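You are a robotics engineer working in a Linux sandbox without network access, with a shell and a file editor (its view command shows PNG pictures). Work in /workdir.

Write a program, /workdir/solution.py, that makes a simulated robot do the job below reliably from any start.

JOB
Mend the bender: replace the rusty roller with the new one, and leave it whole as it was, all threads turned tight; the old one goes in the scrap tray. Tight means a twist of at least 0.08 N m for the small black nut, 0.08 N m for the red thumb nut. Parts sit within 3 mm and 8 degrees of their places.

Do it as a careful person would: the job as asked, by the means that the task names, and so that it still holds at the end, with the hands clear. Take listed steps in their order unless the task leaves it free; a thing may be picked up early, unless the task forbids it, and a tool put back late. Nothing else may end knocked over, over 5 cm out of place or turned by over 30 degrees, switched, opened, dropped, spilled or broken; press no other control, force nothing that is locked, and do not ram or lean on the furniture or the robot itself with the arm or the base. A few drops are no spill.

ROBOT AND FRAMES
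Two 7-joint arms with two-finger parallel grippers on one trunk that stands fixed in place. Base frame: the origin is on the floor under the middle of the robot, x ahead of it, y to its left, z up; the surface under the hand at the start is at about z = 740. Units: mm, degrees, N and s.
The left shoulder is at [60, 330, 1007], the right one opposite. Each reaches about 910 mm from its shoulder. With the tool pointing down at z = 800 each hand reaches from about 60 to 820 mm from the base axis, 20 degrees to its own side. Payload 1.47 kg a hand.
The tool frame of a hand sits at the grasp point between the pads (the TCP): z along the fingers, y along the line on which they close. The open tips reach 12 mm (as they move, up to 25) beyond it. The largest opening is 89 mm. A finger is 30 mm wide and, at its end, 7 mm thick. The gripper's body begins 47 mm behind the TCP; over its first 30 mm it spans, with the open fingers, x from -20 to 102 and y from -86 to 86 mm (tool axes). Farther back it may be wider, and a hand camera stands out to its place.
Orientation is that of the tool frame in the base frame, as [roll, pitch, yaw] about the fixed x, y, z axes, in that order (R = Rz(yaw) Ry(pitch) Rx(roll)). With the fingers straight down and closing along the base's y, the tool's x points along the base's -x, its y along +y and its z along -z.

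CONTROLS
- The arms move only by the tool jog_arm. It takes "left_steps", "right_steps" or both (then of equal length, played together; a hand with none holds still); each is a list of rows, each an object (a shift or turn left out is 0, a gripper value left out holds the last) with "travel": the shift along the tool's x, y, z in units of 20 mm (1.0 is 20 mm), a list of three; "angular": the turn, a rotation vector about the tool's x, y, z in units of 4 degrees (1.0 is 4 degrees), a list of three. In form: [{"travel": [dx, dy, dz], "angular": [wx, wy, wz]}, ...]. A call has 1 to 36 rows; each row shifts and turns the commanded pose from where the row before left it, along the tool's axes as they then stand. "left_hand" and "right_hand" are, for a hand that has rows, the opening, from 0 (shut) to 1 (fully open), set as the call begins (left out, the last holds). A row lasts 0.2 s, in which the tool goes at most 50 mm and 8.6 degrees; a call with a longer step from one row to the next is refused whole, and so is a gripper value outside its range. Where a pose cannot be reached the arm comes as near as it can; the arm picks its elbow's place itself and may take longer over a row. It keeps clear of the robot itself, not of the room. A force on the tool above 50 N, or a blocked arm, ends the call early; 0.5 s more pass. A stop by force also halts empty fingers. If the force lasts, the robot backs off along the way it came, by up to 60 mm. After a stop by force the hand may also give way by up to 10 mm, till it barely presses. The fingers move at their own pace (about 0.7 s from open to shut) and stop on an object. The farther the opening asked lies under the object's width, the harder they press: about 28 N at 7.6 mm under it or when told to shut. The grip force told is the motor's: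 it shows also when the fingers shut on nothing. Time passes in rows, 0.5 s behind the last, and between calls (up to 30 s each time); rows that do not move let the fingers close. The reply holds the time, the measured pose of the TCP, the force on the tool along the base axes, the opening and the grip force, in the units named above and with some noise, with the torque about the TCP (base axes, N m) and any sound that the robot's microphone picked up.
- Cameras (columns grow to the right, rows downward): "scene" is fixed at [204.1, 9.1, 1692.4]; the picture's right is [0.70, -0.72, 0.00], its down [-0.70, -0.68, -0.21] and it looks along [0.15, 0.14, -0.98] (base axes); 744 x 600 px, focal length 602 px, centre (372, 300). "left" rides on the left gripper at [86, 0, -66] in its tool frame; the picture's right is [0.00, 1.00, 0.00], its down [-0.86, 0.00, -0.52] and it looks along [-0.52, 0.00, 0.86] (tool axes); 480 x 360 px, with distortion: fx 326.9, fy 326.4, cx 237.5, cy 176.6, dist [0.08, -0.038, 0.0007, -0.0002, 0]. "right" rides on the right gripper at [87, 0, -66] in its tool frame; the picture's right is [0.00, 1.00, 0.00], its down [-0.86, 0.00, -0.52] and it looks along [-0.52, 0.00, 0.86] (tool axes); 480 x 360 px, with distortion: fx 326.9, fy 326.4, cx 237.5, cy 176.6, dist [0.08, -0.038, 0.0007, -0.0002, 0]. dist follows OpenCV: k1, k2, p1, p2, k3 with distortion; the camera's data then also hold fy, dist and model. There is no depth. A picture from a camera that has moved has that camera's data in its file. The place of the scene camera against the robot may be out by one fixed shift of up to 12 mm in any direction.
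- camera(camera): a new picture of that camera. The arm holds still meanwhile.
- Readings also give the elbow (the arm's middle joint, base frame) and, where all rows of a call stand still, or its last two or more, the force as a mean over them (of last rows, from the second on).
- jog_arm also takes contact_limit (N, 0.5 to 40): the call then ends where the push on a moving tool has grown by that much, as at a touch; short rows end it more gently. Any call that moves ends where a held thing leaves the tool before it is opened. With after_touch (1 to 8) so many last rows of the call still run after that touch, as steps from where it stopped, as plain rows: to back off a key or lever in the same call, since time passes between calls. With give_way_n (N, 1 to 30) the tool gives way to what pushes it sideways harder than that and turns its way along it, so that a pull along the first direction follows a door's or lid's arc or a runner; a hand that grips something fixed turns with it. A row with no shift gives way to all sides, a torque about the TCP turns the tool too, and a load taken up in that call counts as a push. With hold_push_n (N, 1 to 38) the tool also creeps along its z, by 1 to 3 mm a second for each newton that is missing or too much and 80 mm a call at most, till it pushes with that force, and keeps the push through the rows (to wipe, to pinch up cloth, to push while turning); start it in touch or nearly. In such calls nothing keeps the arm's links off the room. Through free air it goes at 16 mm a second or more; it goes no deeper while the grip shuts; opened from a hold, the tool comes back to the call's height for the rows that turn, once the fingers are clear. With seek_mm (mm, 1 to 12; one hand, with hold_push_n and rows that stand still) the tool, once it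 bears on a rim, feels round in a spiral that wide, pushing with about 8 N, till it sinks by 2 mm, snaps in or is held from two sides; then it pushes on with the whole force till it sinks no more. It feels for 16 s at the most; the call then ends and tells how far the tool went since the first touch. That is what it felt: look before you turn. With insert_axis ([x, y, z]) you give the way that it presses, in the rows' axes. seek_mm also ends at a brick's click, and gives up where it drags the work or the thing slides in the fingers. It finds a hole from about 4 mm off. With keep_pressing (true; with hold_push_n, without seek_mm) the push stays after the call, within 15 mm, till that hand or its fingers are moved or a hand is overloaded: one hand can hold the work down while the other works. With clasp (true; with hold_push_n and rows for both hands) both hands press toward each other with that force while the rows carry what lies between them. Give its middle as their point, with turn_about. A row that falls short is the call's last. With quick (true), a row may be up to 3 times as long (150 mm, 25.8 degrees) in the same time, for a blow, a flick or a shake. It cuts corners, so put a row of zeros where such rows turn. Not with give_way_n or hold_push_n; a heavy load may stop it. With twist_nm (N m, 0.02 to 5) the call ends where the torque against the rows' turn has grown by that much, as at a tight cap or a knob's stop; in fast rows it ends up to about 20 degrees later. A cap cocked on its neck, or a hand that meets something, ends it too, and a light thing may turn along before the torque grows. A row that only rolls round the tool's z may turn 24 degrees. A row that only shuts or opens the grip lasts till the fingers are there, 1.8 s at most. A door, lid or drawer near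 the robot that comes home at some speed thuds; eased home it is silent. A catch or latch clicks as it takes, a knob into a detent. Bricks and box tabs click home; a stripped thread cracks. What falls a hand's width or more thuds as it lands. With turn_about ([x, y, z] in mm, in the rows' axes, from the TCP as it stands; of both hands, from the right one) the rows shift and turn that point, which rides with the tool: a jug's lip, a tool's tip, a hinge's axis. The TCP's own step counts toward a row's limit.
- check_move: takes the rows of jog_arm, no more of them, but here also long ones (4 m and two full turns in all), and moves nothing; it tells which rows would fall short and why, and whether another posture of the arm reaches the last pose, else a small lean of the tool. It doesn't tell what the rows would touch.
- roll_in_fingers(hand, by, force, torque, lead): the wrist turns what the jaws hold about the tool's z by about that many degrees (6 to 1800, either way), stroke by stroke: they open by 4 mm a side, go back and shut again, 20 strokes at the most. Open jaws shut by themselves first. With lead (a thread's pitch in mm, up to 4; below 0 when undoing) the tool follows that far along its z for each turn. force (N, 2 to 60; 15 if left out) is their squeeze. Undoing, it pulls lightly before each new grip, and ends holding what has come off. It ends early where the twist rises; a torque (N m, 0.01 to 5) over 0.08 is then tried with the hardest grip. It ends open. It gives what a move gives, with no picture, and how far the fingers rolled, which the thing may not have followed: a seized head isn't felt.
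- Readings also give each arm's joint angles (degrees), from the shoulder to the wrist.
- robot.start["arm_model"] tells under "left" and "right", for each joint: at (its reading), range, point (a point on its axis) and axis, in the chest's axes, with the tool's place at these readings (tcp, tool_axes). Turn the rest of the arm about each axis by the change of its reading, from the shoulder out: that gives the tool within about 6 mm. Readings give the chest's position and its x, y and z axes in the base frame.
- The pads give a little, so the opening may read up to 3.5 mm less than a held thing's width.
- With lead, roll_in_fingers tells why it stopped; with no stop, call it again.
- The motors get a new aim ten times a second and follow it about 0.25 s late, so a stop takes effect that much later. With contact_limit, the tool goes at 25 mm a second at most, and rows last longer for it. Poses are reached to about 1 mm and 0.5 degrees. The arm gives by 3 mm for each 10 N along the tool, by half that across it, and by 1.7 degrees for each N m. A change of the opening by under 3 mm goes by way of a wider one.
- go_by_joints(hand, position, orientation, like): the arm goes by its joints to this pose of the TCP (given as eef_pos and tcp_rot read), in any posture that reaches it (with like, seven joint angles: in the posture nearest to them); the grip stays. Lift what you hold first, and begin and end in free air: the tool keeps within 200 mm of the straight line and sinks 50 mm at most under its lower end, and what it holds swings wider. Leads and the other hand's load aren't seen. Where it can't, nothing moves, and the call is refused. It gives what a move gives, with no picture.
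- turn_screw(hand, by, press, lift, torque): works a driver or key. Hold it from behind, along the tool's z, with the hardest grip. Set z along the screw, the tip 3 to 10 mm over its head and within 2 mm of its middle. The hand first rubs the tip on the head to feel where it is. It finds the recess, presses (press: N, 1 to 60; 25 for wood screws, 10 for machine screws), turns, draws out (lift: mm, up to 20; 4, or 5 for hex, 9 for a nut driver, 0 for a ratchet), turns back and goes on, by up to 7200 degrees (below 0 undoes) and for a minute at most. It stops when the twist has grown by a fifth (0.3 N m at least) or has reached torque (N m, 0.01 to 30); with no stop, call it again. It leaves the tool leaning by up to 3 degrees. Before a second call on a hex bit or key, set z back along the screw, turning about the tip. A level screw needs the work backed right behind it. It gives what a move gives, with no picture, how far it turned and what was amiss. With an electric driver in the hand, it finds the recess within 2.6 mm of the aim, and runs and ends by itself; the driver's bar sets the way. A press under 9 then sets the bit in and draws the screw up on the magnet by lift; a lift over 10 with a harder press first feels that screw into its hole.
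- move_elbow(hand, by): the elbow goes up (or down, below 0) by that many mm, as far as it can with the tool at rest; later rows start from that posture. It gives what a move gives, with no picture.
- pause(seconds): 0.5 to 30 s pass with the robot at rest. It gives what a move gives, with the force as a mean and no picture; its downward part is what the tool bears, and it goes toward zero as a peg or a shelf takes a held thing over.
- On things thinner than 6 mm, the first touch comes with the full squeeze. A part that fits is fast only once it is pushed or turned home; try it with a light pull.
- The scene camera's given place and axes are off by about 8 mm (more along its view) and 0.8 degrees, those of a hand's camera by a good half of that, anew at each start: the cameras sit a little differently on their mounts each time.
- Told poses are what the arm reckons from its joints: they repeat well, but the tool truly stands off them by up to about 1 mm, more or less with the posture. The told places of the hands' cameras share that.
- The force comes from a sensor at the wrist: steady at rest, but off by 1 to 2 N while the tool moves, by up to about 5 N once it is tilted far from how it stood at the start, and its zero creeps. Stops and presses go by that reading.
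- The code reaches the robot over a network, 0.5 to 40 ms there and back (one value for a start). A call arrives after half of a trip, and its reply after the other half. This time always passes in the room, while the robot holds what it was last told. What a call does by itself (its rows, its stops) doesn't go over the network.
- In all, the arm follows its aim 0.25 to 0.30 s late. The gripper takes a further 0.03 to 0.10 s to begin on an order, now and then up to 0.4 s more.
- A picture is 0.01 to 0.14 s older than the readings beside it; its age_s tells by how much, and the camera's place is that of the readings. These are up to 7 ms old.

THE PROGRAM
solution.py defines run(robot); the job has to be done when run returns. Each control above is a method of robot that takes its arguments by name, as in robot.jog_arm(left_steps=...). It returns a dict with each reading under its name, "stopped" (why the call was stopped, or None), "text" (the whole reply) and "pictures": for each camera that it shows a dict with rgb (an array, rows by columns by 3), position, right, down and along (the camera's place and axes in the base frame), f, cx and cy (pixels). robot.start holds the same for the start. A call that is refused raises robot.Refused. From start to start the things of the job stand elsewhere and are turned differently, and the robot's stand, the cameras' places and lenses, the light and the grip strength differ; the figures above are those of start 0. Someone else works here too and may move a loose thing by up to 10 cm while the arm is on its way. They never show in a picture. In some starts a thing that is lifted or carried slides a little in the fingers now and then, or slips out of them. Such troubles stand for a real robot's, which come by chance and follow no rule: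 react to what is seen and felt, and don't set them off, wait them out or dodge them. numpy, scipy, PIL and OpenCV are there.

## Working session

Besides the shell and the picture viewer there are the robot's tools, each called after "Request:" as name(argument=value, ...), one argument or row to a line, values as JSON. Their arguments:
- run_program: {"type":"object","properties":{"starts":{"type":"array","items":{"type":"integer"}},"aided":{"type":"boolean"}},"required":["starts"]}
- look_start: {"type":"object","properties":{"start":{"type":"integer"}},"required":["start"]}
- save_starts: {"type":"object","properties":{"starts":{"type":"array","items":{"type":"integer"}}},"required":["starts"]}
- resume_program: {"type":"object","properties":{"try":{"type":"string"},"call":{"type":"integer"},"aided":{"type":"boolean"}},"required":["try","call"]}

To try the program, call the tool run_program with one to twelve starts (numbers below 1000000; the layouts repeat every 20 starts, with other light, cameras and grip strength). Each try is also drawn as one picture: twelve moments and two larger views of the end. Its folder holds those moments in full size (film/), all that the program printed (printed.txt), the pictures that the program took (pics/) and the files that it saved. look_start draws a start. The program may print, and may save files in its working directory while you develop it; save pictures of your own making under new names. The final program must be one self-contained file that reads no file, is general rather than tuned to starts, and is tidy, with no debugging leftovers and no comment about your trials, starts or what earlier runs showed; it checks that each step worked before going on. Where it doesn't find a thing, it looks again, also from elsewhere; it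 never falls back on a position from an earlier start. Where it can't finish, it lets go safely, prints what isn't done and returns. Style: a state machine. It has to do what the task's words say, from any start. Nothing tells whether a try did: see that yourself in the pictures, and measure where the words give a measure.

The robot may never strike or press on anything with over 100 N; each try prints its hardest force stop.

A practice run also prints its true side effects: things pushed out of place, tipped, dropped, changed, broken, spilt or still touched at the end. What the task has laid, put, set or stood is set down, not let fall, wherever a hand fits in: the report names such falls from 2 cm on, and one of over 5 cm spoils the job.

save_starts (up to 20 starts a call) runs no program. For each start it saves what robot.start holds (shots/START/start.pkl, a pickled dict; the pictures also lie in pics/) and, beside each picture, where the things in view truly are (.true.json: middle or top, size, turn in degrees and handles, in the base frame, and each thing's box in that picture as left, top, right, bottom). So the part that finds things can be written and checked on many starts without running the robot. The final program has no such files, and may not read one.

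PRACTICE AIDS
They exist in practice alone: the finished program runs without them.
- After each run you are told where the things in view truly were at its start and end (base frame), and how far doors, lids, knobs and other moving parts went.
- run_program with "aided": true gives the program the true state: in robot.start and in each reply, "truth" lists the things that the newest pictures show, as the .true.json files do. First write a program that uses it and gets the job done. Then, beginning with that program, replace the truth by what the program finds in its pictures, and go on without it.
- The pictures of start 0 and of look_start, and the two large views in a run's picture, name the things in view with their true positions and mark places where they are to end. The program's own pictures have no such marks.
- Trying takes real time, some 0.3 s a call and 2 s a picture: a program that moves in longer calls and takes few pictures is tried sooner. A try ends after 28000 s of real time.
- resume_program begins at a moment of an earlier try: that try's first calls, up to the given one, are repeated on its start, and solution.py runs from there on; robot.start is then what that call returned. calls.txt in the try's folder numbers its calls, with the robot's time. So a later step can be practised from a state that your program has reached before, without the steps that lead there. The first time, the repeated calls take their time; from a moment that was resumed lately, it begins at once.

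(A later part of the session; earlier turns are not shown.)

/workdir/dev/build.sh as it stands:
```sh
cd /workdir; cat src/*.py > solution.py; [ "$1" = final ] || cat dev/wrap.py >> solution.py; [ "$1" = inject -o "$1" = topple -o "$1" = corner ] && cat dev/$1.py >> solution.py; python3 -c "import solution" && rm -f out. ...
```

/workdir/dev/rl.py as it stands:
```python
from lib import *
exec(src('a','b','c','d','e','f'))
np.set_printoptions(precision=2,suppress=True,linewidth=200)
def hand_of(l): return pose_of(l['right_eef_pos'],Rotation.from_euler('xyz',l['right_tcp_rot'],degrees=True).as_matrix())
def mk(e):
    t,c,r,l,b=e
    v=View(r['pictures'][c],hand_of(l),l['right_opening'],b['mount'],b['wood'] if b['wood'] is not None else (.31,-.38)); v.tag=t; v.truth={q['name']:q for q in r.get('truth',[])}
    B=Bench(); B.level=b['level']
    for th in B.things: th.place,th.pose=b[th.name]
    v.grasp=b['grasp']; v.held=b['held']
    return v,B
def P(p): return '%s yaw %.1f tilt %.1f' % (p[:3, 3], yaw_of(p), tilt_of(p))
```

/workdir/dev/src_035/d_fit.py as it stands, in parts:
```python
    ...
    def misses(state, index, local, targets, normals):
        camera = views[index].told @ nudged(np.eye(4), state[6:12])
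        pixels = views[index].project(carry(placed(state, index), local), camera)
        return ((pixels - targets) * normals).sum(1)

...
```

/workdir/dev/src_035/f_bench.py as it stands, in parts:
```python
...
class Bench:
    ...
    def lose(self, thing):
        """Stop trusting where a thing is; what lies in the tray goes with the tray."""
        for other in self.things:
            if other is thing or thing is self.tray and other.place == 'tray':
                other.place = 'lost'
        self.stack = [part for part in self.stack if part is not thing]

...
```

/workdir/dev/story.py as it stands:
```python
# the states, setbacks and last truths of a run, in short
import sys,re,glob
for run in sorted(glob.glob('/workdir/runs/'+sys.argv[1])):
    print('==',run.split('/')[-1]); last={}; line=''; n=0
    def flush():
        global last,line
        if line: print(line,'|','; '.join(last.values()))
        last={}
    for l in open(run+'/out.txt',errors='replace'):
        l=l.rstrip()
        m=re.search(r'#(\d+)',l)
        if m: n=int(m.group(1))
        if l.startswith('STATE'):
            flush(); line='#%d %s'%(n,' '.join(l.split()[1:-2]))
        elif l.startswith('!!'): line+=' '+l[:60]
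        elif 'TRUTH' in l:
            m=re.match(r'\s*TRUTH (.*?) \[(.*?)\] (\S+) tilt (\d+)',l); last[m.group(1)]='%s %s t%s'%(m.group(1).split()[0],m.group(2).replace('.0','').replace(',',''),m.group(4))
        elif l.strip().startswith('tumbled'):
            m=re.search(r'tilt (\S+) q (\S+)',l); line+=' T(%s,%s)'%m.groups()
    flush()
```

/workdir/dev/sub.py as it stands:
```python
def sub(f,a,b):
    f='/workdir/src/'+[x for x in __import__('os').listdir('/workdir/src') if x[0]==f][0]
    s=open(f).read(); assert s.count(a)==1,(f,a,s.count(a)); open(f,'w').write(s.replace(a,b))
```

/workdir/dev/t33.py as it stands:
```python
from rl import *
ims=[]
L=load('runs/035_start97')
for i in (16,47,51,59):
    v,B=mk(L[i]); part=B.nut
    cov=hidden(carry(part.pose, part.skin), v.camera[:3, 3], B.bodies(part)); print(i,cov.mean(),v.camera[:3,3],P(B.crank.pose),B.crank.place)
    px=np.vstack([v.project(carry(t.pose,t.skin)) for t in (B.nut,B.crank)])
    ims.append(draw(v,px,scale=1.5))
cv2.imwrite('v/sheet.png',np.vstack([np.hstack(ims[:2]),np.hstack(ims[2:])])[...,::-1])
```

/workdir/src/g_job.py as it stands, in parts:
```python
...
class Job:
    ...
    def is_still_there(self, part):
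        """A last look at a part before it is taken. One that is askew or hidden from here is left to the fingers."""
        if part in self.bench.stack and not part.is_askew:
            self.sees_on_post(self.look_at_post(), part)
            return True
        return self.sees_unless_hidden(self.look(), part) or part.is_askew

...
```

View /workdir/v/sheet.png

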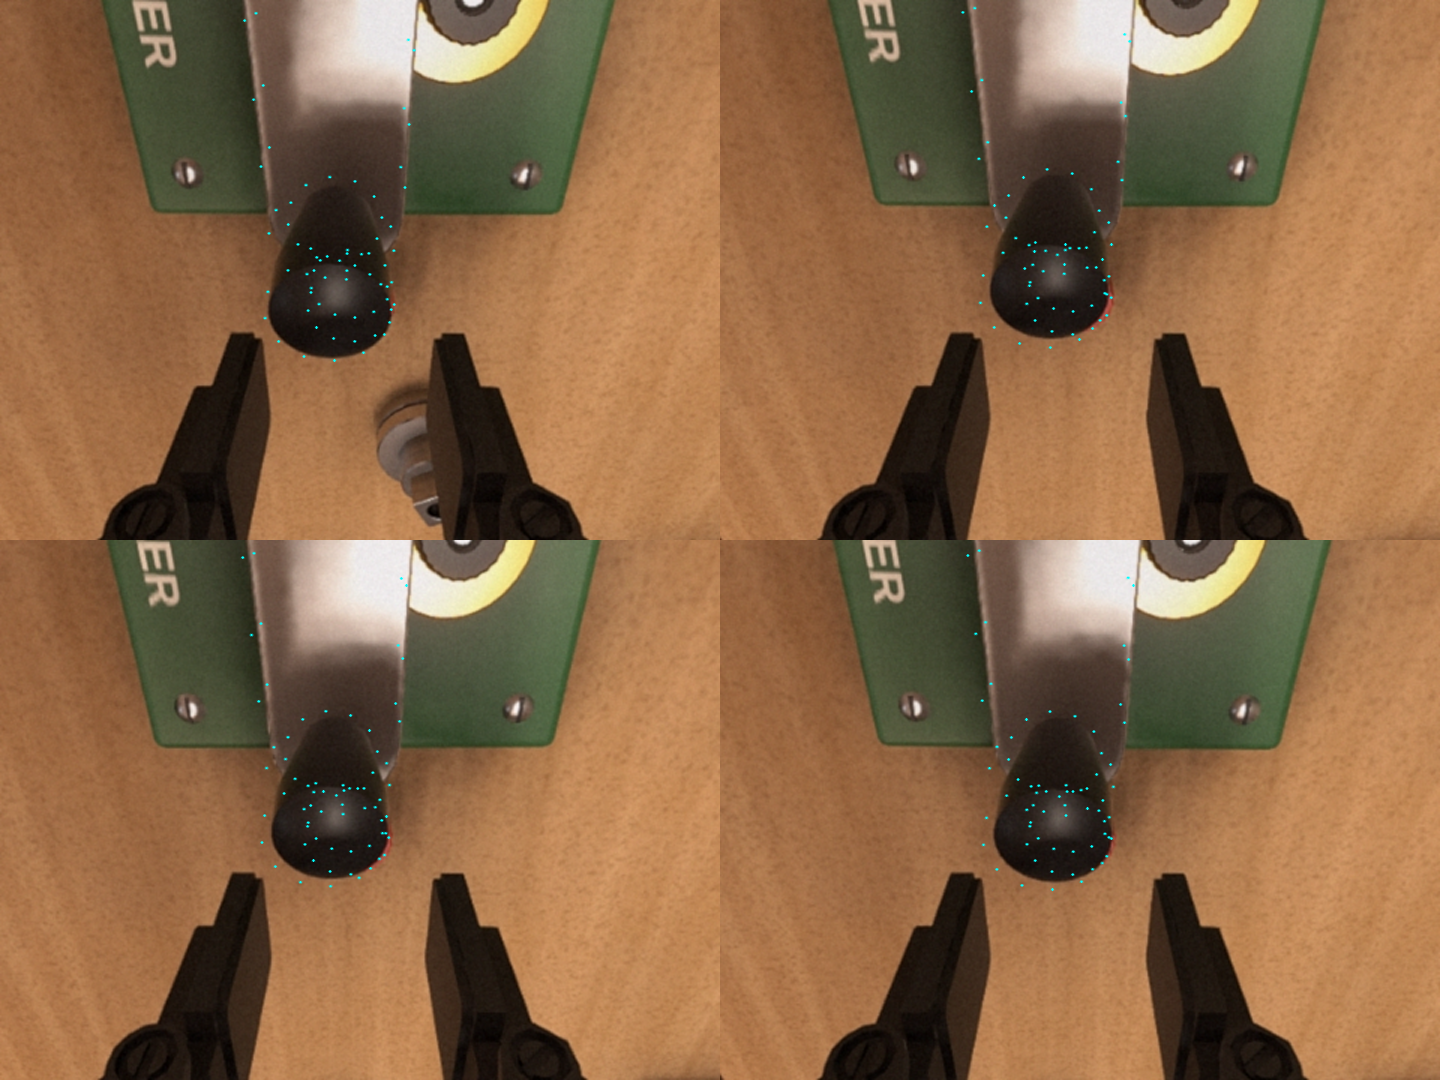

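```bash
cd /workdir; python3 - <<'E'
import sys; sys.path.insert(0,'/workdir/dev')
from sub import sub
sub('c','SIGHT_STEPS = np.geomspace(0.8, 110.0, 26)','SIGHT_STEPS = np.r_[np.geomspace(0.8, 30.0, 19), np.arange(37.0, 135.0, 7.0)]')
sub('g','''            if not self.is_still_there(part):
                bench.lose(part)
''','''            if not self.is_still_there(part):
                self.misses.append(grip)
                bench.lose(part)
''')
E
python3 dev/t33.py; awk 'length>120' src/*.py; sh dev/build.sh
```

```text
16 0.7083333333333334 [557.14 -11.06 877.03] [553.64  19.22 785.99] yaw -90.2 tilt 1.8 post
47 0.625 [558.27 -11.88 880.73] [553.79  19.31 786.4 ] yaw -90.3 tilt 0.0 post
51 0.75 [557.94 -11.29 882.05] [553.79  19.31 786.4 ] yaw -90.3 tilt 0.0 post
59 0.75 [557.88 -11.15 880.82] [553.79  19.31 786.4 ] yaw -90.3 tilt 0.0 post
1897 solution.py
```

Request:
run_program(
  starts=[108,109,110,111,112,113,114,115,116,117,118,119],
  aided=true,
)

```text
start 108: the program ran to its end; ended at 662 s after 257 calls; force stops 0; side effects: none; picture: runs/036_start108/film.png
truly, at the start (base frame, mm): new roller middle [251.0, 5.0, 758.0], turned 173.0 degrees; brass guide roller middle [376.0, 53.0, 767.0], turned -90.0 degrees; brass guide roller middle [376.0, -13.0, 767.0], turned -90.0 degrees; crank middle [353.0, -15.0, 805.0], turned -90.0 degrees; white spacer middle [353.0, 20.0, 802.0], turned -90.0 degrees; small black nut middle [376.0, 53.0, 779.0], turned -90.0 degrees; small black nut middle [376.0, -13.0, 779.0], turned -90.0 degrees; red thumb nut middle [353.0, 20.0, 813.0], turned -90.0 degrees; rusty roller middle [353.0, 20.0, 778.0], turned -90.0 degrees; scrap top [380.0, 206.0, 744.0], turned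 -101.0 degrees; bender leaflet middle [654.0, 20.0, 873.0], turned -87.0 degrees; scrap tray middle [380.0, 206.0, 754.0], turned -101.0 degrees; pickup carton middle [518.0, -290.0, 753.0], turned -86.0 degrees; knob carton middle [433.0, -300.0, 752.0], turned -96.0 degrees
truly, at the end (base frame, mm): new roller middle [353.0, 20.0, 778.0], turned -179.0 degrees; brass guide roller middle [376.0, 53.0, 767.0], turned -90.0 degrees; brass guide roller middle [376.0, -13.0, 767.0], turned -90.0 degrees; crank middle [354.0, -15.0, 805.0], turned -90.0 degrees; white spacer middle [353.0, 20.0, 802.0], turned 105.0 degrees; small black nut middle [376.0, 53.0, 779.0], turned -90.0 degrees; small black nut middle [376.0, -13.0, 779.0], turned -90.0 degrees; red thumb nut middle [353.0, 20.0, 813.0], turned -1.0 degrees; rusty roller middle [380.0, 206.0, 762.0], turned -121.0 degrees; scrap top [380.0, 206.0, 744.0], turned -101.0 degrees; scrap tray middle [380.0, 206.0, 754.0], turned -101.0 degrees; bender leaflet middle [654.0, 20.0, 873.0], turned -87.0 degrees
The bender is mended and the rusty roller is in the scrap tray.

start 109: the program ran to its end; ended at 676 s after 271 calls; force stops 0; side effects: none; picture: runs/036_start109/film.png
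truly, at the start (base frame, mm): new roller middle [333.0, -187.0, 758.0], turned 58.0 degrees; brass guide roller middle [376.0, 53.0, 767.0], turned -90.0 degrees; brass guide roller middle [376.0, -13.0, 767.0], turned -90.0 degrees; crank middle [353.0, -14.0, 805.0], turned -90.0 degrees; white spacer middle [353.0, 20.0, 802.0], turned -90.0 degrees; small black nut middle [376.0, 53.0, 779.0], turned -90.0 degrees; small black nut middle [376.0, -13.0, 779.0], turned -90.0 degrees; red thumb nut middle [353.0, 20.0, 813.0], turned -90.0 degrees; rusty roller middle [353.0, 20.0, 778.0], turned -90.0 degrees; scrap top [307.0, 208.0, 744.0], turned -121.0 degrees; scrap tray middle [307.0, 208.0, 754.0], turned -121.0 degrees; bender leaflet middle [621.0, 116.0, 873.0], turned -91.0 degrees; pick carton middle [353.0, -290.0, 749.0], turned -82.0 degrees; knob carton middle [433.0, -300.0, 752.0], turned -96.0 degrees; wax tin middle [273.0, -300.0, 749.0], turned -90.0 degrees; pickup carton middle [518.0, -290.0, 753.0], turned -86.0 degrees
truly, at the end (base frame, mm): new roller middle [353.0, 20.0, 778.0], turned 90.0 degrees; brass guide roller middle [376.0, 53.0, 767.0], turned -90.0 degrees; brass guide roller middle [376.0, -13.0, 767.0], turned -90.0 degrees; crank middle [353.0, -14.0, 805.0], turned -90.0 degrees; white spacer middle [353.0, 20.0, 802.0], turned 40.0 degrees; small black nut middle [376.0, 53.0, 779.0], turned -90.0 degrees; small black nut middle [376.0, -13.0, 779.0], turned -90.0 degrees; red thumb nut middle [353.0, 20.0, 813.0], turned -1.0 degrees; rusty roller middle [307.0, 208.0, 762.0], turned -115.0 degrees; scrap top [307.0, 208.0, 744.0], turned -121.0 degrees; scrap tray middle [307.0, 208.0, 754.0], turned -121.0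 degrees; bender leaflet middle [621.0, 116.0, 873.0], turned -91.0 degrees
truly, parts that move: blue card box inner wall turns from 90 (shut) to 0 (open) degrees: 0 at the start, 0 to 0 on the way, 0 at the end; blue card box wall top turns from 90 (shut) to 0 (open) degrees: 0 at the start, 0 to 0 on the way, 0 at the end; blue card box right front ear turns from 90 (shut) to 0 (open) degrees: -0 at the start, -0 to -0 on the way, -0 at the end; blue card box left front ear turns from 90 (shut) to 0 (open) degrees: -0 at the start, -0 to -0 on the way, -0 at the end; blue card box front wall turns from 90 (shut) to 0 (open) degrees: -0 at the start, -0 to -0 on the way, -0 at the end
The bender is mended and the rusty roller is in the scrap tray.

start 110: the program ran to its end; ended at 658 s after 276 calls; force stops 0; side effects: none; picture: runs/036_start110/film.png
truly, at the start (base frame, mm): new roller middle [553.0, 50.0, 758.0], turned -75.0 degrees; brass guide roller middle [476.0, 53.0, 767.0], turned -90.0 degrees; brass guide roller middle [476.0, -13.0, 767.0], turned -90.0 degrees; crank middle [453.0, -15.0, 805.0], turned -90.0 degrees; white spacer middle [453.0, 20.0, 802.0], turned -90.0 degrees; small black nut middle [476.0, 53.0, 779.0], turned -90.0 degrees; small black nut middle [476.0, -13.0, 779.0], turned -90.0 degrees; red thumb nut middle [453.0, 20.0, 813.0], turned -90.0 degrees; rusty roller middle [453.0, 20.0, 778.0], turned -90.0 degrees; scrap top [456.0, 248.0, 744.0], turned -109.0 degrees; scrap tray middle [456.0, 248.0, 754.0], turned -109.0 degrees; wax tin middle [373.0, -300.0, 749.0], turned -90.0 degrees; pick carton middle [453.0, -290.0, 749.0], turned -82.0 degrees; bender leaflet middle [719.0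, 161.0, 873.0], turned -98.0 degrees; knob carton middle [533.0, -300.0, 752.0], turned -96.0 degrees
truly, at the end (base frame, mm): new roller middle [453.0, 20.0, 778.0], turned -90.0 degrees; brass guide roller middle [476.0, 53.0, 767.0], turned -90.0 degrees; brass guide roller middle [476.0, -13.0, 767.0], turned -90.0 degrees; crank middle [453.0, -15.0, 805.0], turned -90.0 degrees; white spacer middle [453.0, 20.0, 802.0], turned 65.0 degrees; small black nut middle [476.0, 53.0, 779.0], turned -90.0 degrees; small black nut middle [476.0, -13.0, 779.0], turned -90.0 degrees; red thumb nut middle [453.0, 20.0, 813.0], turned -61.0 degrees; rusty roller middle [456.0, 249.0, 762.0], turned -124.0 degrees; scrap top [456.0, 248.0, 744.0], turned -109.0 degrees; scrap tray middle [456.0, 248.0, 754.0], turned -109.0 degrees; bender leaflet middle [719.0, 161.0, 873.0], turned -98.0 degrees
The bender is mended and the rusty roller is in the scrap tray.

start 111: the program ran to its end; ended at 674 s after 271 calls; force stops 0; side effects: none; picture: runs/036_start111/film.png
truly, at the start (base frame, mm): new roller middle [483.0, 112.0, 758.0], turned 29.0 degrees; brass guide roller middle [376.0, 53.0, 767.0], turned -90.0 degrees; brass guide roller middle [376.0, -13.0, 767.0], turned -90.0 degrees; crank middle [353.0, -15.0, 805.0], turned -90.0 degrees; small black nut middle [376.0, 53.0, 779.0], turned -90.0 degrees; small black nut middle [376.0, -13.0, 779.0], turned -90.0 degrees; red thumb nut middle [353.0, 20.0, 813.0], turned -90.0 degrees; rusty roller middle [353.0, 20.0, 778.0], turned -90.0 degrees; scrap top [360.0, 246.0, 744.0], turned -82.0 degrees; scrap tray middle [360.0, 246.0, 754.0], turned -82.0 degrees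; pickup carton middle [518.0, -290.0, 753.0], turned -86.0 degrees; knob carton middle [433.0, -300.0, 752.0], turned -96.0 degrees; pick carton middle [353.0, -290.0, 749.0], turned -82.0 degrees; bender leaflet middle [668.0, 95.0, 873.0], turned -101.0 degrees; wax tin middle [273.0, -300.0, 749.0], turned -90.0 degrees; blue card box inner wall middle [403.0, -421.0, 741.0], turned to 0.0 degrees (shut 90.0, open 0.0)
truly, at the end (base frame, mm): new roller middle [353.0, 20.0, 778.0], turned -3.0 degrees; brass guide roller middle [376.0, 53.0, 767.0], turned -90.0 degrees; brass guide roller middle [376.0, -13.0, 767.0], turned -90.0 degrees; crank middle [351.0, -15.0, 805.0], turned -94.0 degrees; small black nut middle [376.0, 53.0, 779.0], turned -90.0 degrees; small black nut middle [376.0, -13.0, 779.0], turned -90.0 degrees; red thumb nut middle [353.0, 20.0, 813.0], turned 0.0 degrees; scrap tray middle [360.0, 246.0, 754.0], turned -82.0 degrees; bender leaflet middle [668.0, 95.0, 873.0], turned -101.0 degrees
truly, parts that move: blue card box inner wall turns from 90 (shut) to 0 (open) degrees: 0 at the start, 0 to 0 on the way, 0 at the end
The bender is mended and the rusty roller is in the scrap tray.

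start 112: the program ran to its end; ended at 656 s after 257 calls; force stops 0; side effects: none; picture: runs/036_start112/film.png
truly, at the start (base frame, mm): new roller middle [293.0, -115.0, 758.0], turned -124.0 degrees; brass guide roller middle [376.0, 53.0, 767.0], turned -90.0 degrees; brass guide roller middle [376.0, -13.0, 767.0], turned -90.0 degrees; crank middle [353.0, -15.0, 805.0], turned -90.0 degrees; white spacer middle [353.0, 20.0, 802.0], turned -90.0 degrees; small black nut middle [376.0, 53.0, 779.0], turned -90.0 degrees; small black nut middle [376.0, -13.0, 779.0], turned -90.0 degrees; red thumb nut middle [353.0, 20.0, 813.0], turned -90.0 degrees; rusty roller middle [353.0, 20.0, 778.0], turned -90.0 degrees; scrap top [386.0, 224.0, 744.0], turned -114.0 degrees; scrap tray middle [386.0, 224.0, 754.0], turned -114.0 degrees; bender leaflet middle [658.0, 130.0, 873.0], turned -92.0 degrees; knob carton middle [433.0, -300.0, 752.0], turned -96.0 degrees; pickup carton middle [518.0, -290.0, 753.0], turned -86.0 degrees; pick carton middle [353.0, -290.0, 749.0], turned -82.0 degrees
truly, at the end (base frame, mm): new roller middle [353.0, 20.0, 778.0], turned -90.0 degrees; brass guide roller middle [376.0, 53.0, 767.0], turned -90.0 degrees; brass guide roller middle [376.0, -13.0, 767.0], turned -90.0 degrees; crank middle [353.0, -15.0, 805.0], turned -90.0 degrees; white spacer middle [353.0, 20.0, 802.0], turned 125.0 degrees; small black nut middle [376.0, 53.0, 779.0], turned -90.0 degrees; small black nut middle [376.0, -13.0, 779.0], turned -90.0 degrees; red thumb nut middle [353.0, 20.0, 813.0], turned -1.0 degrees; rusty roller middle [386.0, 225.0, 762.0], turned -120.0 degrees; scrap top [386.0, 224.0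, 744.0], turned -114.0 degrees; scrap tray middle [386.0, 224.0, 754.0], turned -114.0 degrees; bender leaflet middle [658.0, 130.0, 873.0], turned -92.0 degrees
The bender is mended and the rusty roller is in the scrap tray.

start 113: the program ran to its end; ended at 655 s after 260 calls; force stops 0; side effects: none; picture: runs/036_start113/film.png
truly, at the start (base frame, mm): new roller middle [298.0, 164.0, 758.0], turned 148.0 degrees; brass guide roller middle [426.0, 103.0, 767.0], turned -90.0 degrees; brass guide roller middle [426.0, 37.0, 767.0], turned -90.0 degrees; crank middle [403.0, 35.0, 805.0], turned -90.0 degrees; small black nut middle [426.0, 103.0, 779.0], turned -90.0 degrees; small black nut middle [426.0, 37.0, 779.0], turned -90.0 degrees; red thumb nut middle [403.0, 70.0, 813.0], turned -90.0 degrees; rusty roller middle [403.0, 70.0, 778.0], turned -90.0 degrees; scrap top [437.0, 294.0, 744.0], turned -118.0 degrees; scrap tray middle [437.0, 294.0, 754.0], turned -118.0 degrees; bender leaflet middle [727.0, 139.0, 873.0], turned -81.0 degrees; knob carton middle [483.0, -250.0, 752.0], turned -96.0 degrees; pickup carton middle [568.0, -240.0, 753.0], turned -86.0 degrees; pick carton middle [403.0, -240.0, 749.0], turned -82.0 degrees; wax tin middle [323.0, -250.0, 749.0], turned -90.0 degrees
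truly, at the end (base frame, mm): new roller middle [403.0, 70.0, 778.0], turned 180.0 degrees; brass guide roller middle [426.0, 103.0, 767.0], turned -90.0 degrees; brass guide roller middle [426.0, 37.0, 767.0], turned -90.0 degrees; crank middle [403.0, 35.0, 805.0], turned -91.0 degrees; small black nut middle [426.0, 103.0, 779.0], turned -90.0 degrees; small black nut middle [426.0, 37.0, 779.0], turned -90.0 degrees; red thumb nut middle [403.0, 70.0, 813.0], turned -1.0 degrees; rusty roller middle [435.0, 293.0, 762.0], turned -121.0 degrees; scrap top [437.0, 294.0, 744.0], turned -118.0 degrees; scrap tray middle [437.0, 294.0, 754.0], turned -118.0 degrees; bender leaflet middle [727.0, 139.0, 873.0], turned -81.0 degrees
truly, parts that move: blue card box inner wall turns from 90 (shut) to 0 (open) degrees: 0 at the start, 0 to 0 on the way, 0 at the end; blue card box wall top turns from 90 (shut) to 0 (open) degrees: 0 at the start, 0 to 0 on the way, 0 at the end
The bender is mended and the rusty roller is in the scrap tray.

start 114: the program ran to its end; ended at 656 s after 252 calls; force stops 0; side effects: none; picture: runs/036_start114/film.png
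truly, at the start (base frame, mm): new roller middle [462.0, 109.0, 758.0], turned 123.0 degrees; brass guide roller middle [376.0, 53.0, 767.0], turned -90.0 degrees; brass guide roller middle [376.0, -13.0, 767.0], turned -90.0 degrees; crank middle [353.0, -15.0, 805.0], turned -90.0 degrees; small black nut middle [376.0, 53.0, 779.0], turned -90.0 degrees; small black nut middle [376.0, -13.0, 779.0], turned -90.0 degrees; red thumb nut middle [353.0, 20.0, 813.0], turned -90.0 degrees; rusty roller middle [353.0, 20.0, 778.0], turned -90.0 degrees; scrap top [372.0, 269.0, 744.0], turned -61.0 degrees; scrap tray middle [372.0, 269.0, 754.0], turned -61.0 degrees; bender leaflet middle [651.0, 166.0, 873.0], turned -100.0 degrees; pick carton middle [353.0, -290.0, 749.0], turned -82.0 degrees; knob carton middle [433.0, -300.0, 752.0], turned -96.0 degrees; wax tin middle [273.0, -300.0, 749.0], turned -90.0 degrees; pickup carton middle [518.0, -290.0, 753.0], turned -86.0 degrees
truly, at the end (base frame, mm): new roller middle [353.0, 20.0, 778.0], turned 90.0 degrees; brass guide roller middle [376.0, 53.0, 767.0], turned -90.0 degrees; brass guide roller middle [376.0, -13.0, 767.0], turned -90.0 degrees; crank middle [353.0, -15.0, 805.0], turned -90.0 degrees; small black nut middle [376.0, 53.0, 779.0], turned -90.0 degrees; small black nut middle [376.0, -13.0, 779.0], turned -90.0 degrees; red thumb nut middle [353.0, 20.0, 813.0], turned -1.0 degrees; rusty roller middle [373.0, 269.0, 762.0], turned -117.0 degrees; scrap top [372.0, 269.0, 744.0], turned -61.0 degrees; scrap tray middle [372.0, 269.0, 754.0], turned -61.0 degrees; bender leaflet middle [651.0, 166.0, 873.0], turned -100.0 degrees
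The bender is mended and the rusty roller is in the scrap tray.

start 115: the program ran to its end; ended at 669 s after 282 calls; force stops 0; side effects: none; picture: runs/036_start115/film.png
truly, at the start (base frame, mm): new roller middle [717.0, -107.0, 758.0], turned -160.0 degrees; brass guide roller middle [576.0, 53.0, 767.0], turned -90.0 degrees; brass guide roller middle [576.0, -13.0, 767.0], turned -90.0 degrees; crank middle [553.0, -15.0, 805.0], turned -90.0 degrees; white spacer middle [553.0, 20.0, 802.0], turned -90.0 degrees; small black nut middle [576.0, 53.0, 779.0], turned -90.0 degrees; small black nut middle [576.0, -13.0, 779.0], turned -90.0 degrees; red thumb nut middle [553.0, 20.0, 813.0], turned -90.0 degrees; rusty roller middle [553.0, 20.0, 778.0], turned -90.0 degrees; scrap top [615.0, 260.0, 744.0], turned -87.0 degrees; wax tin middle [473.0, -300.0, 749.0], turned -90.0 degrees; scrap tray middle [615.0, 260.0, 754.0], turned -87.0 degrees; pick carton middle [553.0, -290.0, 749.0], turned -82.0 degrees; knob carton middle [633.0, -300.0, 752.0], turned -96.0 degrees; pickup carton middle [718.0, -290.0, 753.0], turned -86.0 degrees
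truly, at the end (base frame, mm): new roller middle [553.0, 20.0, 778.0], turned -180.0 degrees; brass guide roller middle [576.0, 53.0, 767.0], turned -90.0 degrees; brass guide roller middle [576.0, -13.0, 767.0], turned -90.0 degrees; crank middle [553.0, -15.0, 805.0], turned -91.0 degrees; white spacer middle [553.0, 20.0, 802.0], turned 69.0 degrees; small black nut middle [576.0, 53.0, 779.0], turned -90.0 degrees; small black nut middle [576.0, -13.0, 779.0], turned -90.0 degrees; red thumb nut middle [553.0, 20.0, 813.0], turned -91.0 degrees; rusty roller middle [608.0, 254.0, 762.0], turned -133.0 degrees; scrap top [615.0, 260.0, 744.0], turned -87.0 degrees; scrap tray middle [615.0, 260.0, 754.0], turned -87.0 degrees; bender leaflet middle [869.0, 75.0, 873.0], turned -86.0 degrees
The bender is mended and the rusty roller is in the scrap tray.

start 116: the program ran to its end; ended at 686 s after 286 calls; force stops 0; side effects: none; picture: runs/036_start116/film.png
truly, at the start (base frame, mm): new roller middle [288.0, -41.0, 758.0], turned 117.0 degrees; brass guide roller middle [376.0, 103.0, 767.0], turned -90.0 degrees; brass guide roller middle [376.0, 37.0, 767.0], turned -90.0 degrees; crank middle [353.0, 35.0, 805.0], turned -90.0 degrees; white spacer middle [353.0, 70.0, 802.0], turned -90.0 degrees; small black nut middle [376.0, 103.0, 779.0], turned -90.0 degrees; small black nut middle [376.0, 37.0, 779.0], turned -90.0 degrees; red thumb nut middle [353.0, 70.0, 813.0], turned -90.0 degrees; rusty roller middle [353.0, 70.0, 778.0], turned -90.0 degrees; scrap top [364.0, 298.0, 744.0], turned -99.0 degrees; scrap tray middle [364.0, 298.0, 754.0], turned -99.0 degrees; bender leaflet middle [676.0, 216.0, 873.0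], turned -100.0 degrees; pickup carton middle [518.0, -240.0, 753.0], turned -86.0 degrees; knob carton middle [433.0, -250.0, 752.0], turned -96.0 degrees
truly, at the end (base frame, mm): new roller middle [353.0, 70.0, 778.0], turned 91.0 degrees; brass guide roller middle [376.0, 103.0, 767.0], turned -90.0 degrees; brass guide roller middle [376.0, 37.0, 767.0], turned -90.0 degrees; crank middle [354.0, 35.0, 805.0], turned -90.0 degrees; white spacer middle [353.0, 70.0, 802.0], turned 123.0 degrees; small black nut middle [376.0, 103.0, 779.0], turned -90.0 degrees; small black nut middle [376.0, 37.0, 779.0], turned -90.0 degrees; red thumb nut middle [353.0, 70.0, 813.0], turned 0.0 degrees; rusty roller middle [365.0, 298.0, 762.0], turned -116.0 degrees; scrap top [364.0, 298.0, 744.0], turned -99.0 degrees; scrap tray middle [364.0, 298.0, 754.0], turned -99.0 degrees; bender leaflet middle [676.0, 216.0, 873.0], turned -100.0 degrees
The bender is mended and the rusty roller is in the scrap tray.

start 117: the program ran to its end; ended at 1080 s after 744 calls; force stops 0; side effects: none; picture: runs/036_start117/film.png
truly, at the start (base frame, mm): new roller middle [585.0, -165.0, 758.0], turned 118.0 degrees; brass guide roller middle [576.0, 53.0, 767.0], turned -90.0 degrees; brass guide roller middle [576.0, -13.0, 767.0], turned -90.0 degrees; crank middle [553.0, -14.0, 805.0], turned -90.0 degrees; white spacer middle [553.0, 20.0, 802.0], turned -90.0 degrees; small black nut middle [576.0, 53.0, 779.0], turned -90.0 degrees; small black nut middle [576.0, -13.0, 779.0], turned -90.0 degrees; red thumb nut middle [553.0, 20.0, 813.0], turned -90.0 degrees; rusty roller middle [553.0, 20.0, 778.0], turned -90.0 degrees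; scrap top [494.0, 241.0, 744.0], turned -120.0 degrees; wax tin middle [473.0, -300.0, 749.0], turned -90.0 degrees; scrap tray middle [494.0, 241.0, 754.0], turned -120.0 degrees; pick carton middle [553.0, -290.0, 749.0], turned -82.0 degrees; knob carton middle [633.0, -300.0, 752.0], turned -96.0 degrees; blue card box inner wall middle [603.0, -421.0, 741.0], turned to 0.0 degrees (shut 90.0, open 0.0); pickup carton middle [718.0, -290.0, 753.0], turned -86.0 degrees
truly, at the end (base frame, mm): new roller middle [553.0, 20.0, 778.0], turned 91.0 degrees; brass guide roller middle [576.0, 53.0, 767.0], turned -90.0 degrees; brass guide roller middle [576.0, -13.0, 767.0], turned -90.0 degrees; crank middle [554.0, -15.0, 805.0], turned -89.0 degrees; white spacer middle [553.0, 20.0, 802.0], turned 120.0 degrees; small black nut middle [576.0, 53.0, 779.0], turned -90.0 degrees; small black nut middle [576.0, -13.0, 779.0], turned -90.0 degrees; red thumb nut middle [556.0, -101.0, 746.0], turned -90.0 degrees; rusty roller middle [491.0, 237.0, 762.0], turned -127.0 degrees; scrap top [494.0, 241.0, 744.0], turned -120.0 degrees; pick carton middle [553.0, -290.0, 749.0], turned -82.0 degrees; knob carton middle [633.0, -300.0, 752.0], turned -96.0 degrees; wax tin middle [473.0, -300.0, 749.0], turned -90.0 degrees; pickup carton middle [718.0, -290.0, 753.0], turned -86.0 degrees; bender leaflet middle [783.0, 132.0, 873.0], turned -90.0 degrees; blue card box inner wall middle [603.0, -421.0, 741.0], turned to 0.0 degrees (shut 90.0, open 0.0)
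truly, parts that move: blue card box inner wall turns from 90 (shut) to 0 (open) degrees: 0 at the start, 0 to 0 on the way, 0 at the end; blue card box right front ear turns from 90 (shut) to 0 (open) degrees: -0 at the start, -0 to -0 on the way, -0 at the end
put_on: the red thumb nut has slid in the fingers
Not done: the red thumb nut is not on the post; the thumb nut is not tight

start 118: the program ran to its end; ended at 739 s after 316 calls; force stops 0; side effects: none; picture: runs/036_start118/film.png
truly, at the start (base frame, mm): new roller middle [501.0, -9.0, 758.0], turned -2.0 degrees; brass guide roller middle [376.0, 53.0, 767.0], turned -90.0 degrees; brass guide roller middle [376.0, -13.0, 767.0], turned -90.0 degrees; crank middle [353.0, -15.0, 805.0], turned -90.0 degrees; white spacer middle [353.0, 20.0, 802.0], turned -90.0 degrees; small black nut middle [376.0, 53.0, 779.0], turned -90.0 degrees; small black nut middle [376.0, -13.0, 779.0], turned -90.0 degrees; red thumb nut middle [353.0, 20.0, 813.0], turned -90.0 degrees; rusty roller middle [353.0, 20.0, 778.0], turned -90.0 degrees; scrap top [397.0, 221.0, 744.0], turned -87.0 degrees; scrap tray middle [397.0, 221.0, 754.0], turned -87.0 degrees; bender leaflet middle [640.0, 91.0, 873.0], turned -89.0 degrees; pickup carton middle [518.0, -290.0, 753.0], turned -86.0 degrees; knob carton middle [433.0, -300.0, 752.0], turned -96.0 degrees; pick carton middle [353.0, -290.0, 749.0], turned -82.0 degrees; wax tin middle [273.0, -300.0, 749.0], turned -90.0 degrees
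truly, at the end (base frame, mm): new roller middle [353.0, 20.0, 778.0], turned 0.0 degrees; brass guide roller middle [376.0, 53.0, 767.0], turned -90.0 degrees; brass guide roller middle [376.0, -13.0, 767.0], turned -90.0 degrees; crank middle [353.0, -15.0, 805.0], turned -90.0 degrees; white spacer middle [353.0, 20.0, 802.0], turned 74.0 degrees; small black nut middle [376.0, 53.0, 779.0], turned -90.0 degrees; small black nut middle [376.0, -13.0, 779.0], turned -90.0 degrees; red thumb nut middle [353.0, 20.0, 813.0], turned -31.0 degrees; rusty roller middle [399.0, 222.0, 762.0], turned -122.0 degrees; scrap top [397.0, 221.0, 744.0], turned -87.0 degrees; scrap tray middle [397.0, 221.0, 754.0], turned -87.0 degrees; bender leaflet middle [640.0, 91.0, 873.0], turned -89.0 degrees
put_on: the crank has slid in the fingers
put_on: the red thumb nut has slid in the fingers
The bender is mended and the rusty roller is in the scrap tray.

start 119: the program ran to its end; ended at 672 s after 256 calls; force stops 0; side effects: none; picture: runs/036_start119/film.png
truly, at the start (base frame, mm): new roller middle [434.0, -143.0, 758.0], turned -20.0 degrees; brass guide roller middle [376.0, 53.0, 767.0], turned -90.0 degrees; brass guide roller middle [376.0, -13.0, 767.0], turned -90.0 degrees; crank middle [353.0, -15.0, 805.0], turned -90.0 degrees; white spacer middle [353.0, 20.0, 802.0], turned -90.0 degrees; small black nut middle [376.0, 53.0, 779.0], turned -90.0 degrees; small black nut middle [376.0, -13.0, 779.0], turned -90.0 degrees; red thumb nut middle [353.0, 20.0, 813.0], turned -90.0 degrees; rusty roller middle [353.0, 20.0, 778.0], turned -90.0 degrees; scrap top [307.0, 205.0, 744.0], turned -108.0 degrees; scrap tray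 middle [307.0, 205.0, 754.0], turned -108.0 degrees; pick carton middle [353.0, -290.0, 749.0], turned -82.0 degrees; knob carton middle [433.0, -300.0, 752.0], turned -96.0 degrees; wax tin middle [273.0, -300.0, 749.0], turned -90.0 degrees; bender leaflet middle [638.0, 96.0, 873.0], turned -100.0 degrees; pickup carton middle [518.0, -290.0, 753.0], turned -86.0 degrees
truly, at the end (base frame, mm): new roller middle [353.0, 20.0, 778.0], turned 0.0 degrees; brass guide roller middle [376.0, 53.0, 767.0], turned -90.0 degrees; brass guide roller middle [376.0, -13.0, 767.0], turned -90.0 degrees; crank middle [353.0, -15.0, 805.0], turned -91.0 degrees; white spacer middle [353.0, 20.0, 802.0], turned 98.0 degrees; small black nut middle [376.0, 53.0, 779.0], turned -90.0 degrees; small black nut middle [376.0, -13.0, 779.0], turned -90.0 degrees; red thumb nut middle [353.0, 20.0, 813.0], turned -1.0 degrees; rusty roller middle [307.0, 204.0, 762.0], turned -115.0 degrees; scrap top [307.0, 205.0, 744.0], turned -108.0 degrees; scrap tray middle [307.0, 205.0, 754.0], turned -108.0 degrees; bender leaflet middle [638.0, 96.0, 873.0], turned -100.0 degrees
truly, parts that move: blue card box inner wall turns from 90 (shut) to 0 (open) degrees: 0 at the start, 0 to 0 on the way, 0 at the end
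The bender is mended and the rusty roller is in the scrap tray.
```

```bash
cd /workdir && python3 dev/story.py 036_start117 | head -80; wc -l src/*.py
```

```text
== 036_start117
#0 park_left_arm None | 
#1 find_bender None | 
#5 survey None | 
#15 measure_bender None | 
#35 search scrap tray | 
#45 search new roller | 
#53 unscrew red thumb nut | white 553 20 802 t4; red 553 20 824 t2
#64 lift red thumb nut | red 553 20 838 t2
#65 put_aside red thumb nut | red 556 -103 746 t0
#75 take white spacer | 
#83 lift white spacer | white 554 21 838 t3
#84 put_aside white spacer | white 507 -125 745 t0
#94 take crank | 
#103 lift crank | crank 554 -15 851 t4
#104 put_aside crank | crank 640 -125 760 t0
#113 take rusty roller | 
#122 lift rusty roller | rusty 553 20 850 t0
#123 scrap rusty roller | rusty 491 237 762 t0
#138 tighten_guides None | 
#153 take new roller | 
#162 lift new roller | new 585 -165 769 t0
#163 put_on new roller | new 553 20 778 t0
#169 leave_on_post new roller | 
#173 take crank | 
#182 lift crank | crank 640 -126 772 t0
#183 put_on crank | crank 554 -13 807 t0
#188 leave_on_post crank | crank 554 -15 805 t5
#192 take white spacer | 
#201 lift white spacer | white 507 -125 757 t0
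#202 put_on white spacer | white 553 20 801 t0; crank 554 -14 806 t1
#209 leave_on_post white spacer | crank 554 -15 805 t4; white 553 20 802 t4
#213 take red thumb nut | 
#221 lift red thumb nut | red 556 -103 758 t0
#222 put_on red thumb nut !! put_on: the red thumb nut has slid in the fingers | red 553 18 838 t0
#226 recover red thumb nut | 
#226 put_aside red thumb nut | red 556 -102 747 t0
#236 take red thumb nut | 
#243 lift red thumb nut | red 557 -102 758 t0
#244 put_on red thumb nut !! put_on: the red thumb nut has slid in the fingers | red 553 18 839 t0
#248 recover red thumb nut | 
#248 put_aside red thumb nut | red 556 -102 747 t0
#258 take red thumb nut | 
#265 lift red thumb nut | red 556 -102 759 t0
#266 put_on red thumb nut !! put_on: the red thumb nut has slid in the fingers | red 554 18 838 t0
#270 recover red thumb nut | 
#270 put_aside red thumb nut | red 556 -102 747 t0
#280 take red thumb nut | 
#287 lift red thumb nut | red 555 -102 759 t0
#288 put_on red thumb nut !! put_on: the red thumb nut has slid in the fingers | red 553 18 839 t0
#292 recover red thumb nut | 
#292 put_aside red thumb nut | red 556 -101 747 t0
#302 take red thumb nut | 
#309 lift red thumb nut | red 556 -102 759 t0
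#310 put_on red thumb nut !! put_on: the red thumb nut has slid in the fingers | red 554 18 839 t0
#314 recover red thumb nut | 
#314 put_aside red thumb nut | red 556 -102 747 t0
#324 take red thumb nut | 
#331 lift red thumb nut | red 556 -102 759 t0
#332 put_on red thumb nut !! put_on: the red thumb nut has slid in the fingers | red 553 19 839 t0
#336 recover red thumb nut | 
#336 put_aside red thumb nut | red 556 -102 747 t0
#346 take red thumb nut | 
#353 lift red thumb nut | red 556 -102 759 t0
#354 put_on red thumb nut !! put_on: the red thumb nut has slid in the fingers | red 554 18 841 t0
#358 recover red thumb nut | 
#358 put_aside red thumb nut | red 556 -102 746 t0
#368 take red thumb nut | 
#375 lift red thumb nut | red 556 -101 759 t0
#376 put_on red thumb nut !! put_on: the red thumb nut has slid in the fingers | red 552 18 842 t0
#380 recover red thumb nut | 
#380 put_aside red thumb nut | red 557 -102 746 t0
#390 take red thumb nut | 
#397 lift red thumb nut | red 557 -102 759 t0
#398 put_on red thumb nut !! put_on: the red thumb nut has slid in the fingers | red 553 18 838 t0
#402 recover red thumb nut | 
#402 put_aside red thumb nut | red 556 -101 747 t0
#412 take red thumb nut | 
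#419 lift red thumb nut | red 556 -101 759 t0
#420 put_on red thumb nut !! put_on: the red thumb nut has slid in the fingers | red 553 19 839 t0
   79 src/a_head.py
  172 src/b_shapes.py
  141 src/c_view.py
  271 src/d_fit.py
  187 src/e_hand.py
  177 src/f_bench.py
  794 src/g_job.py
 1821 total
```

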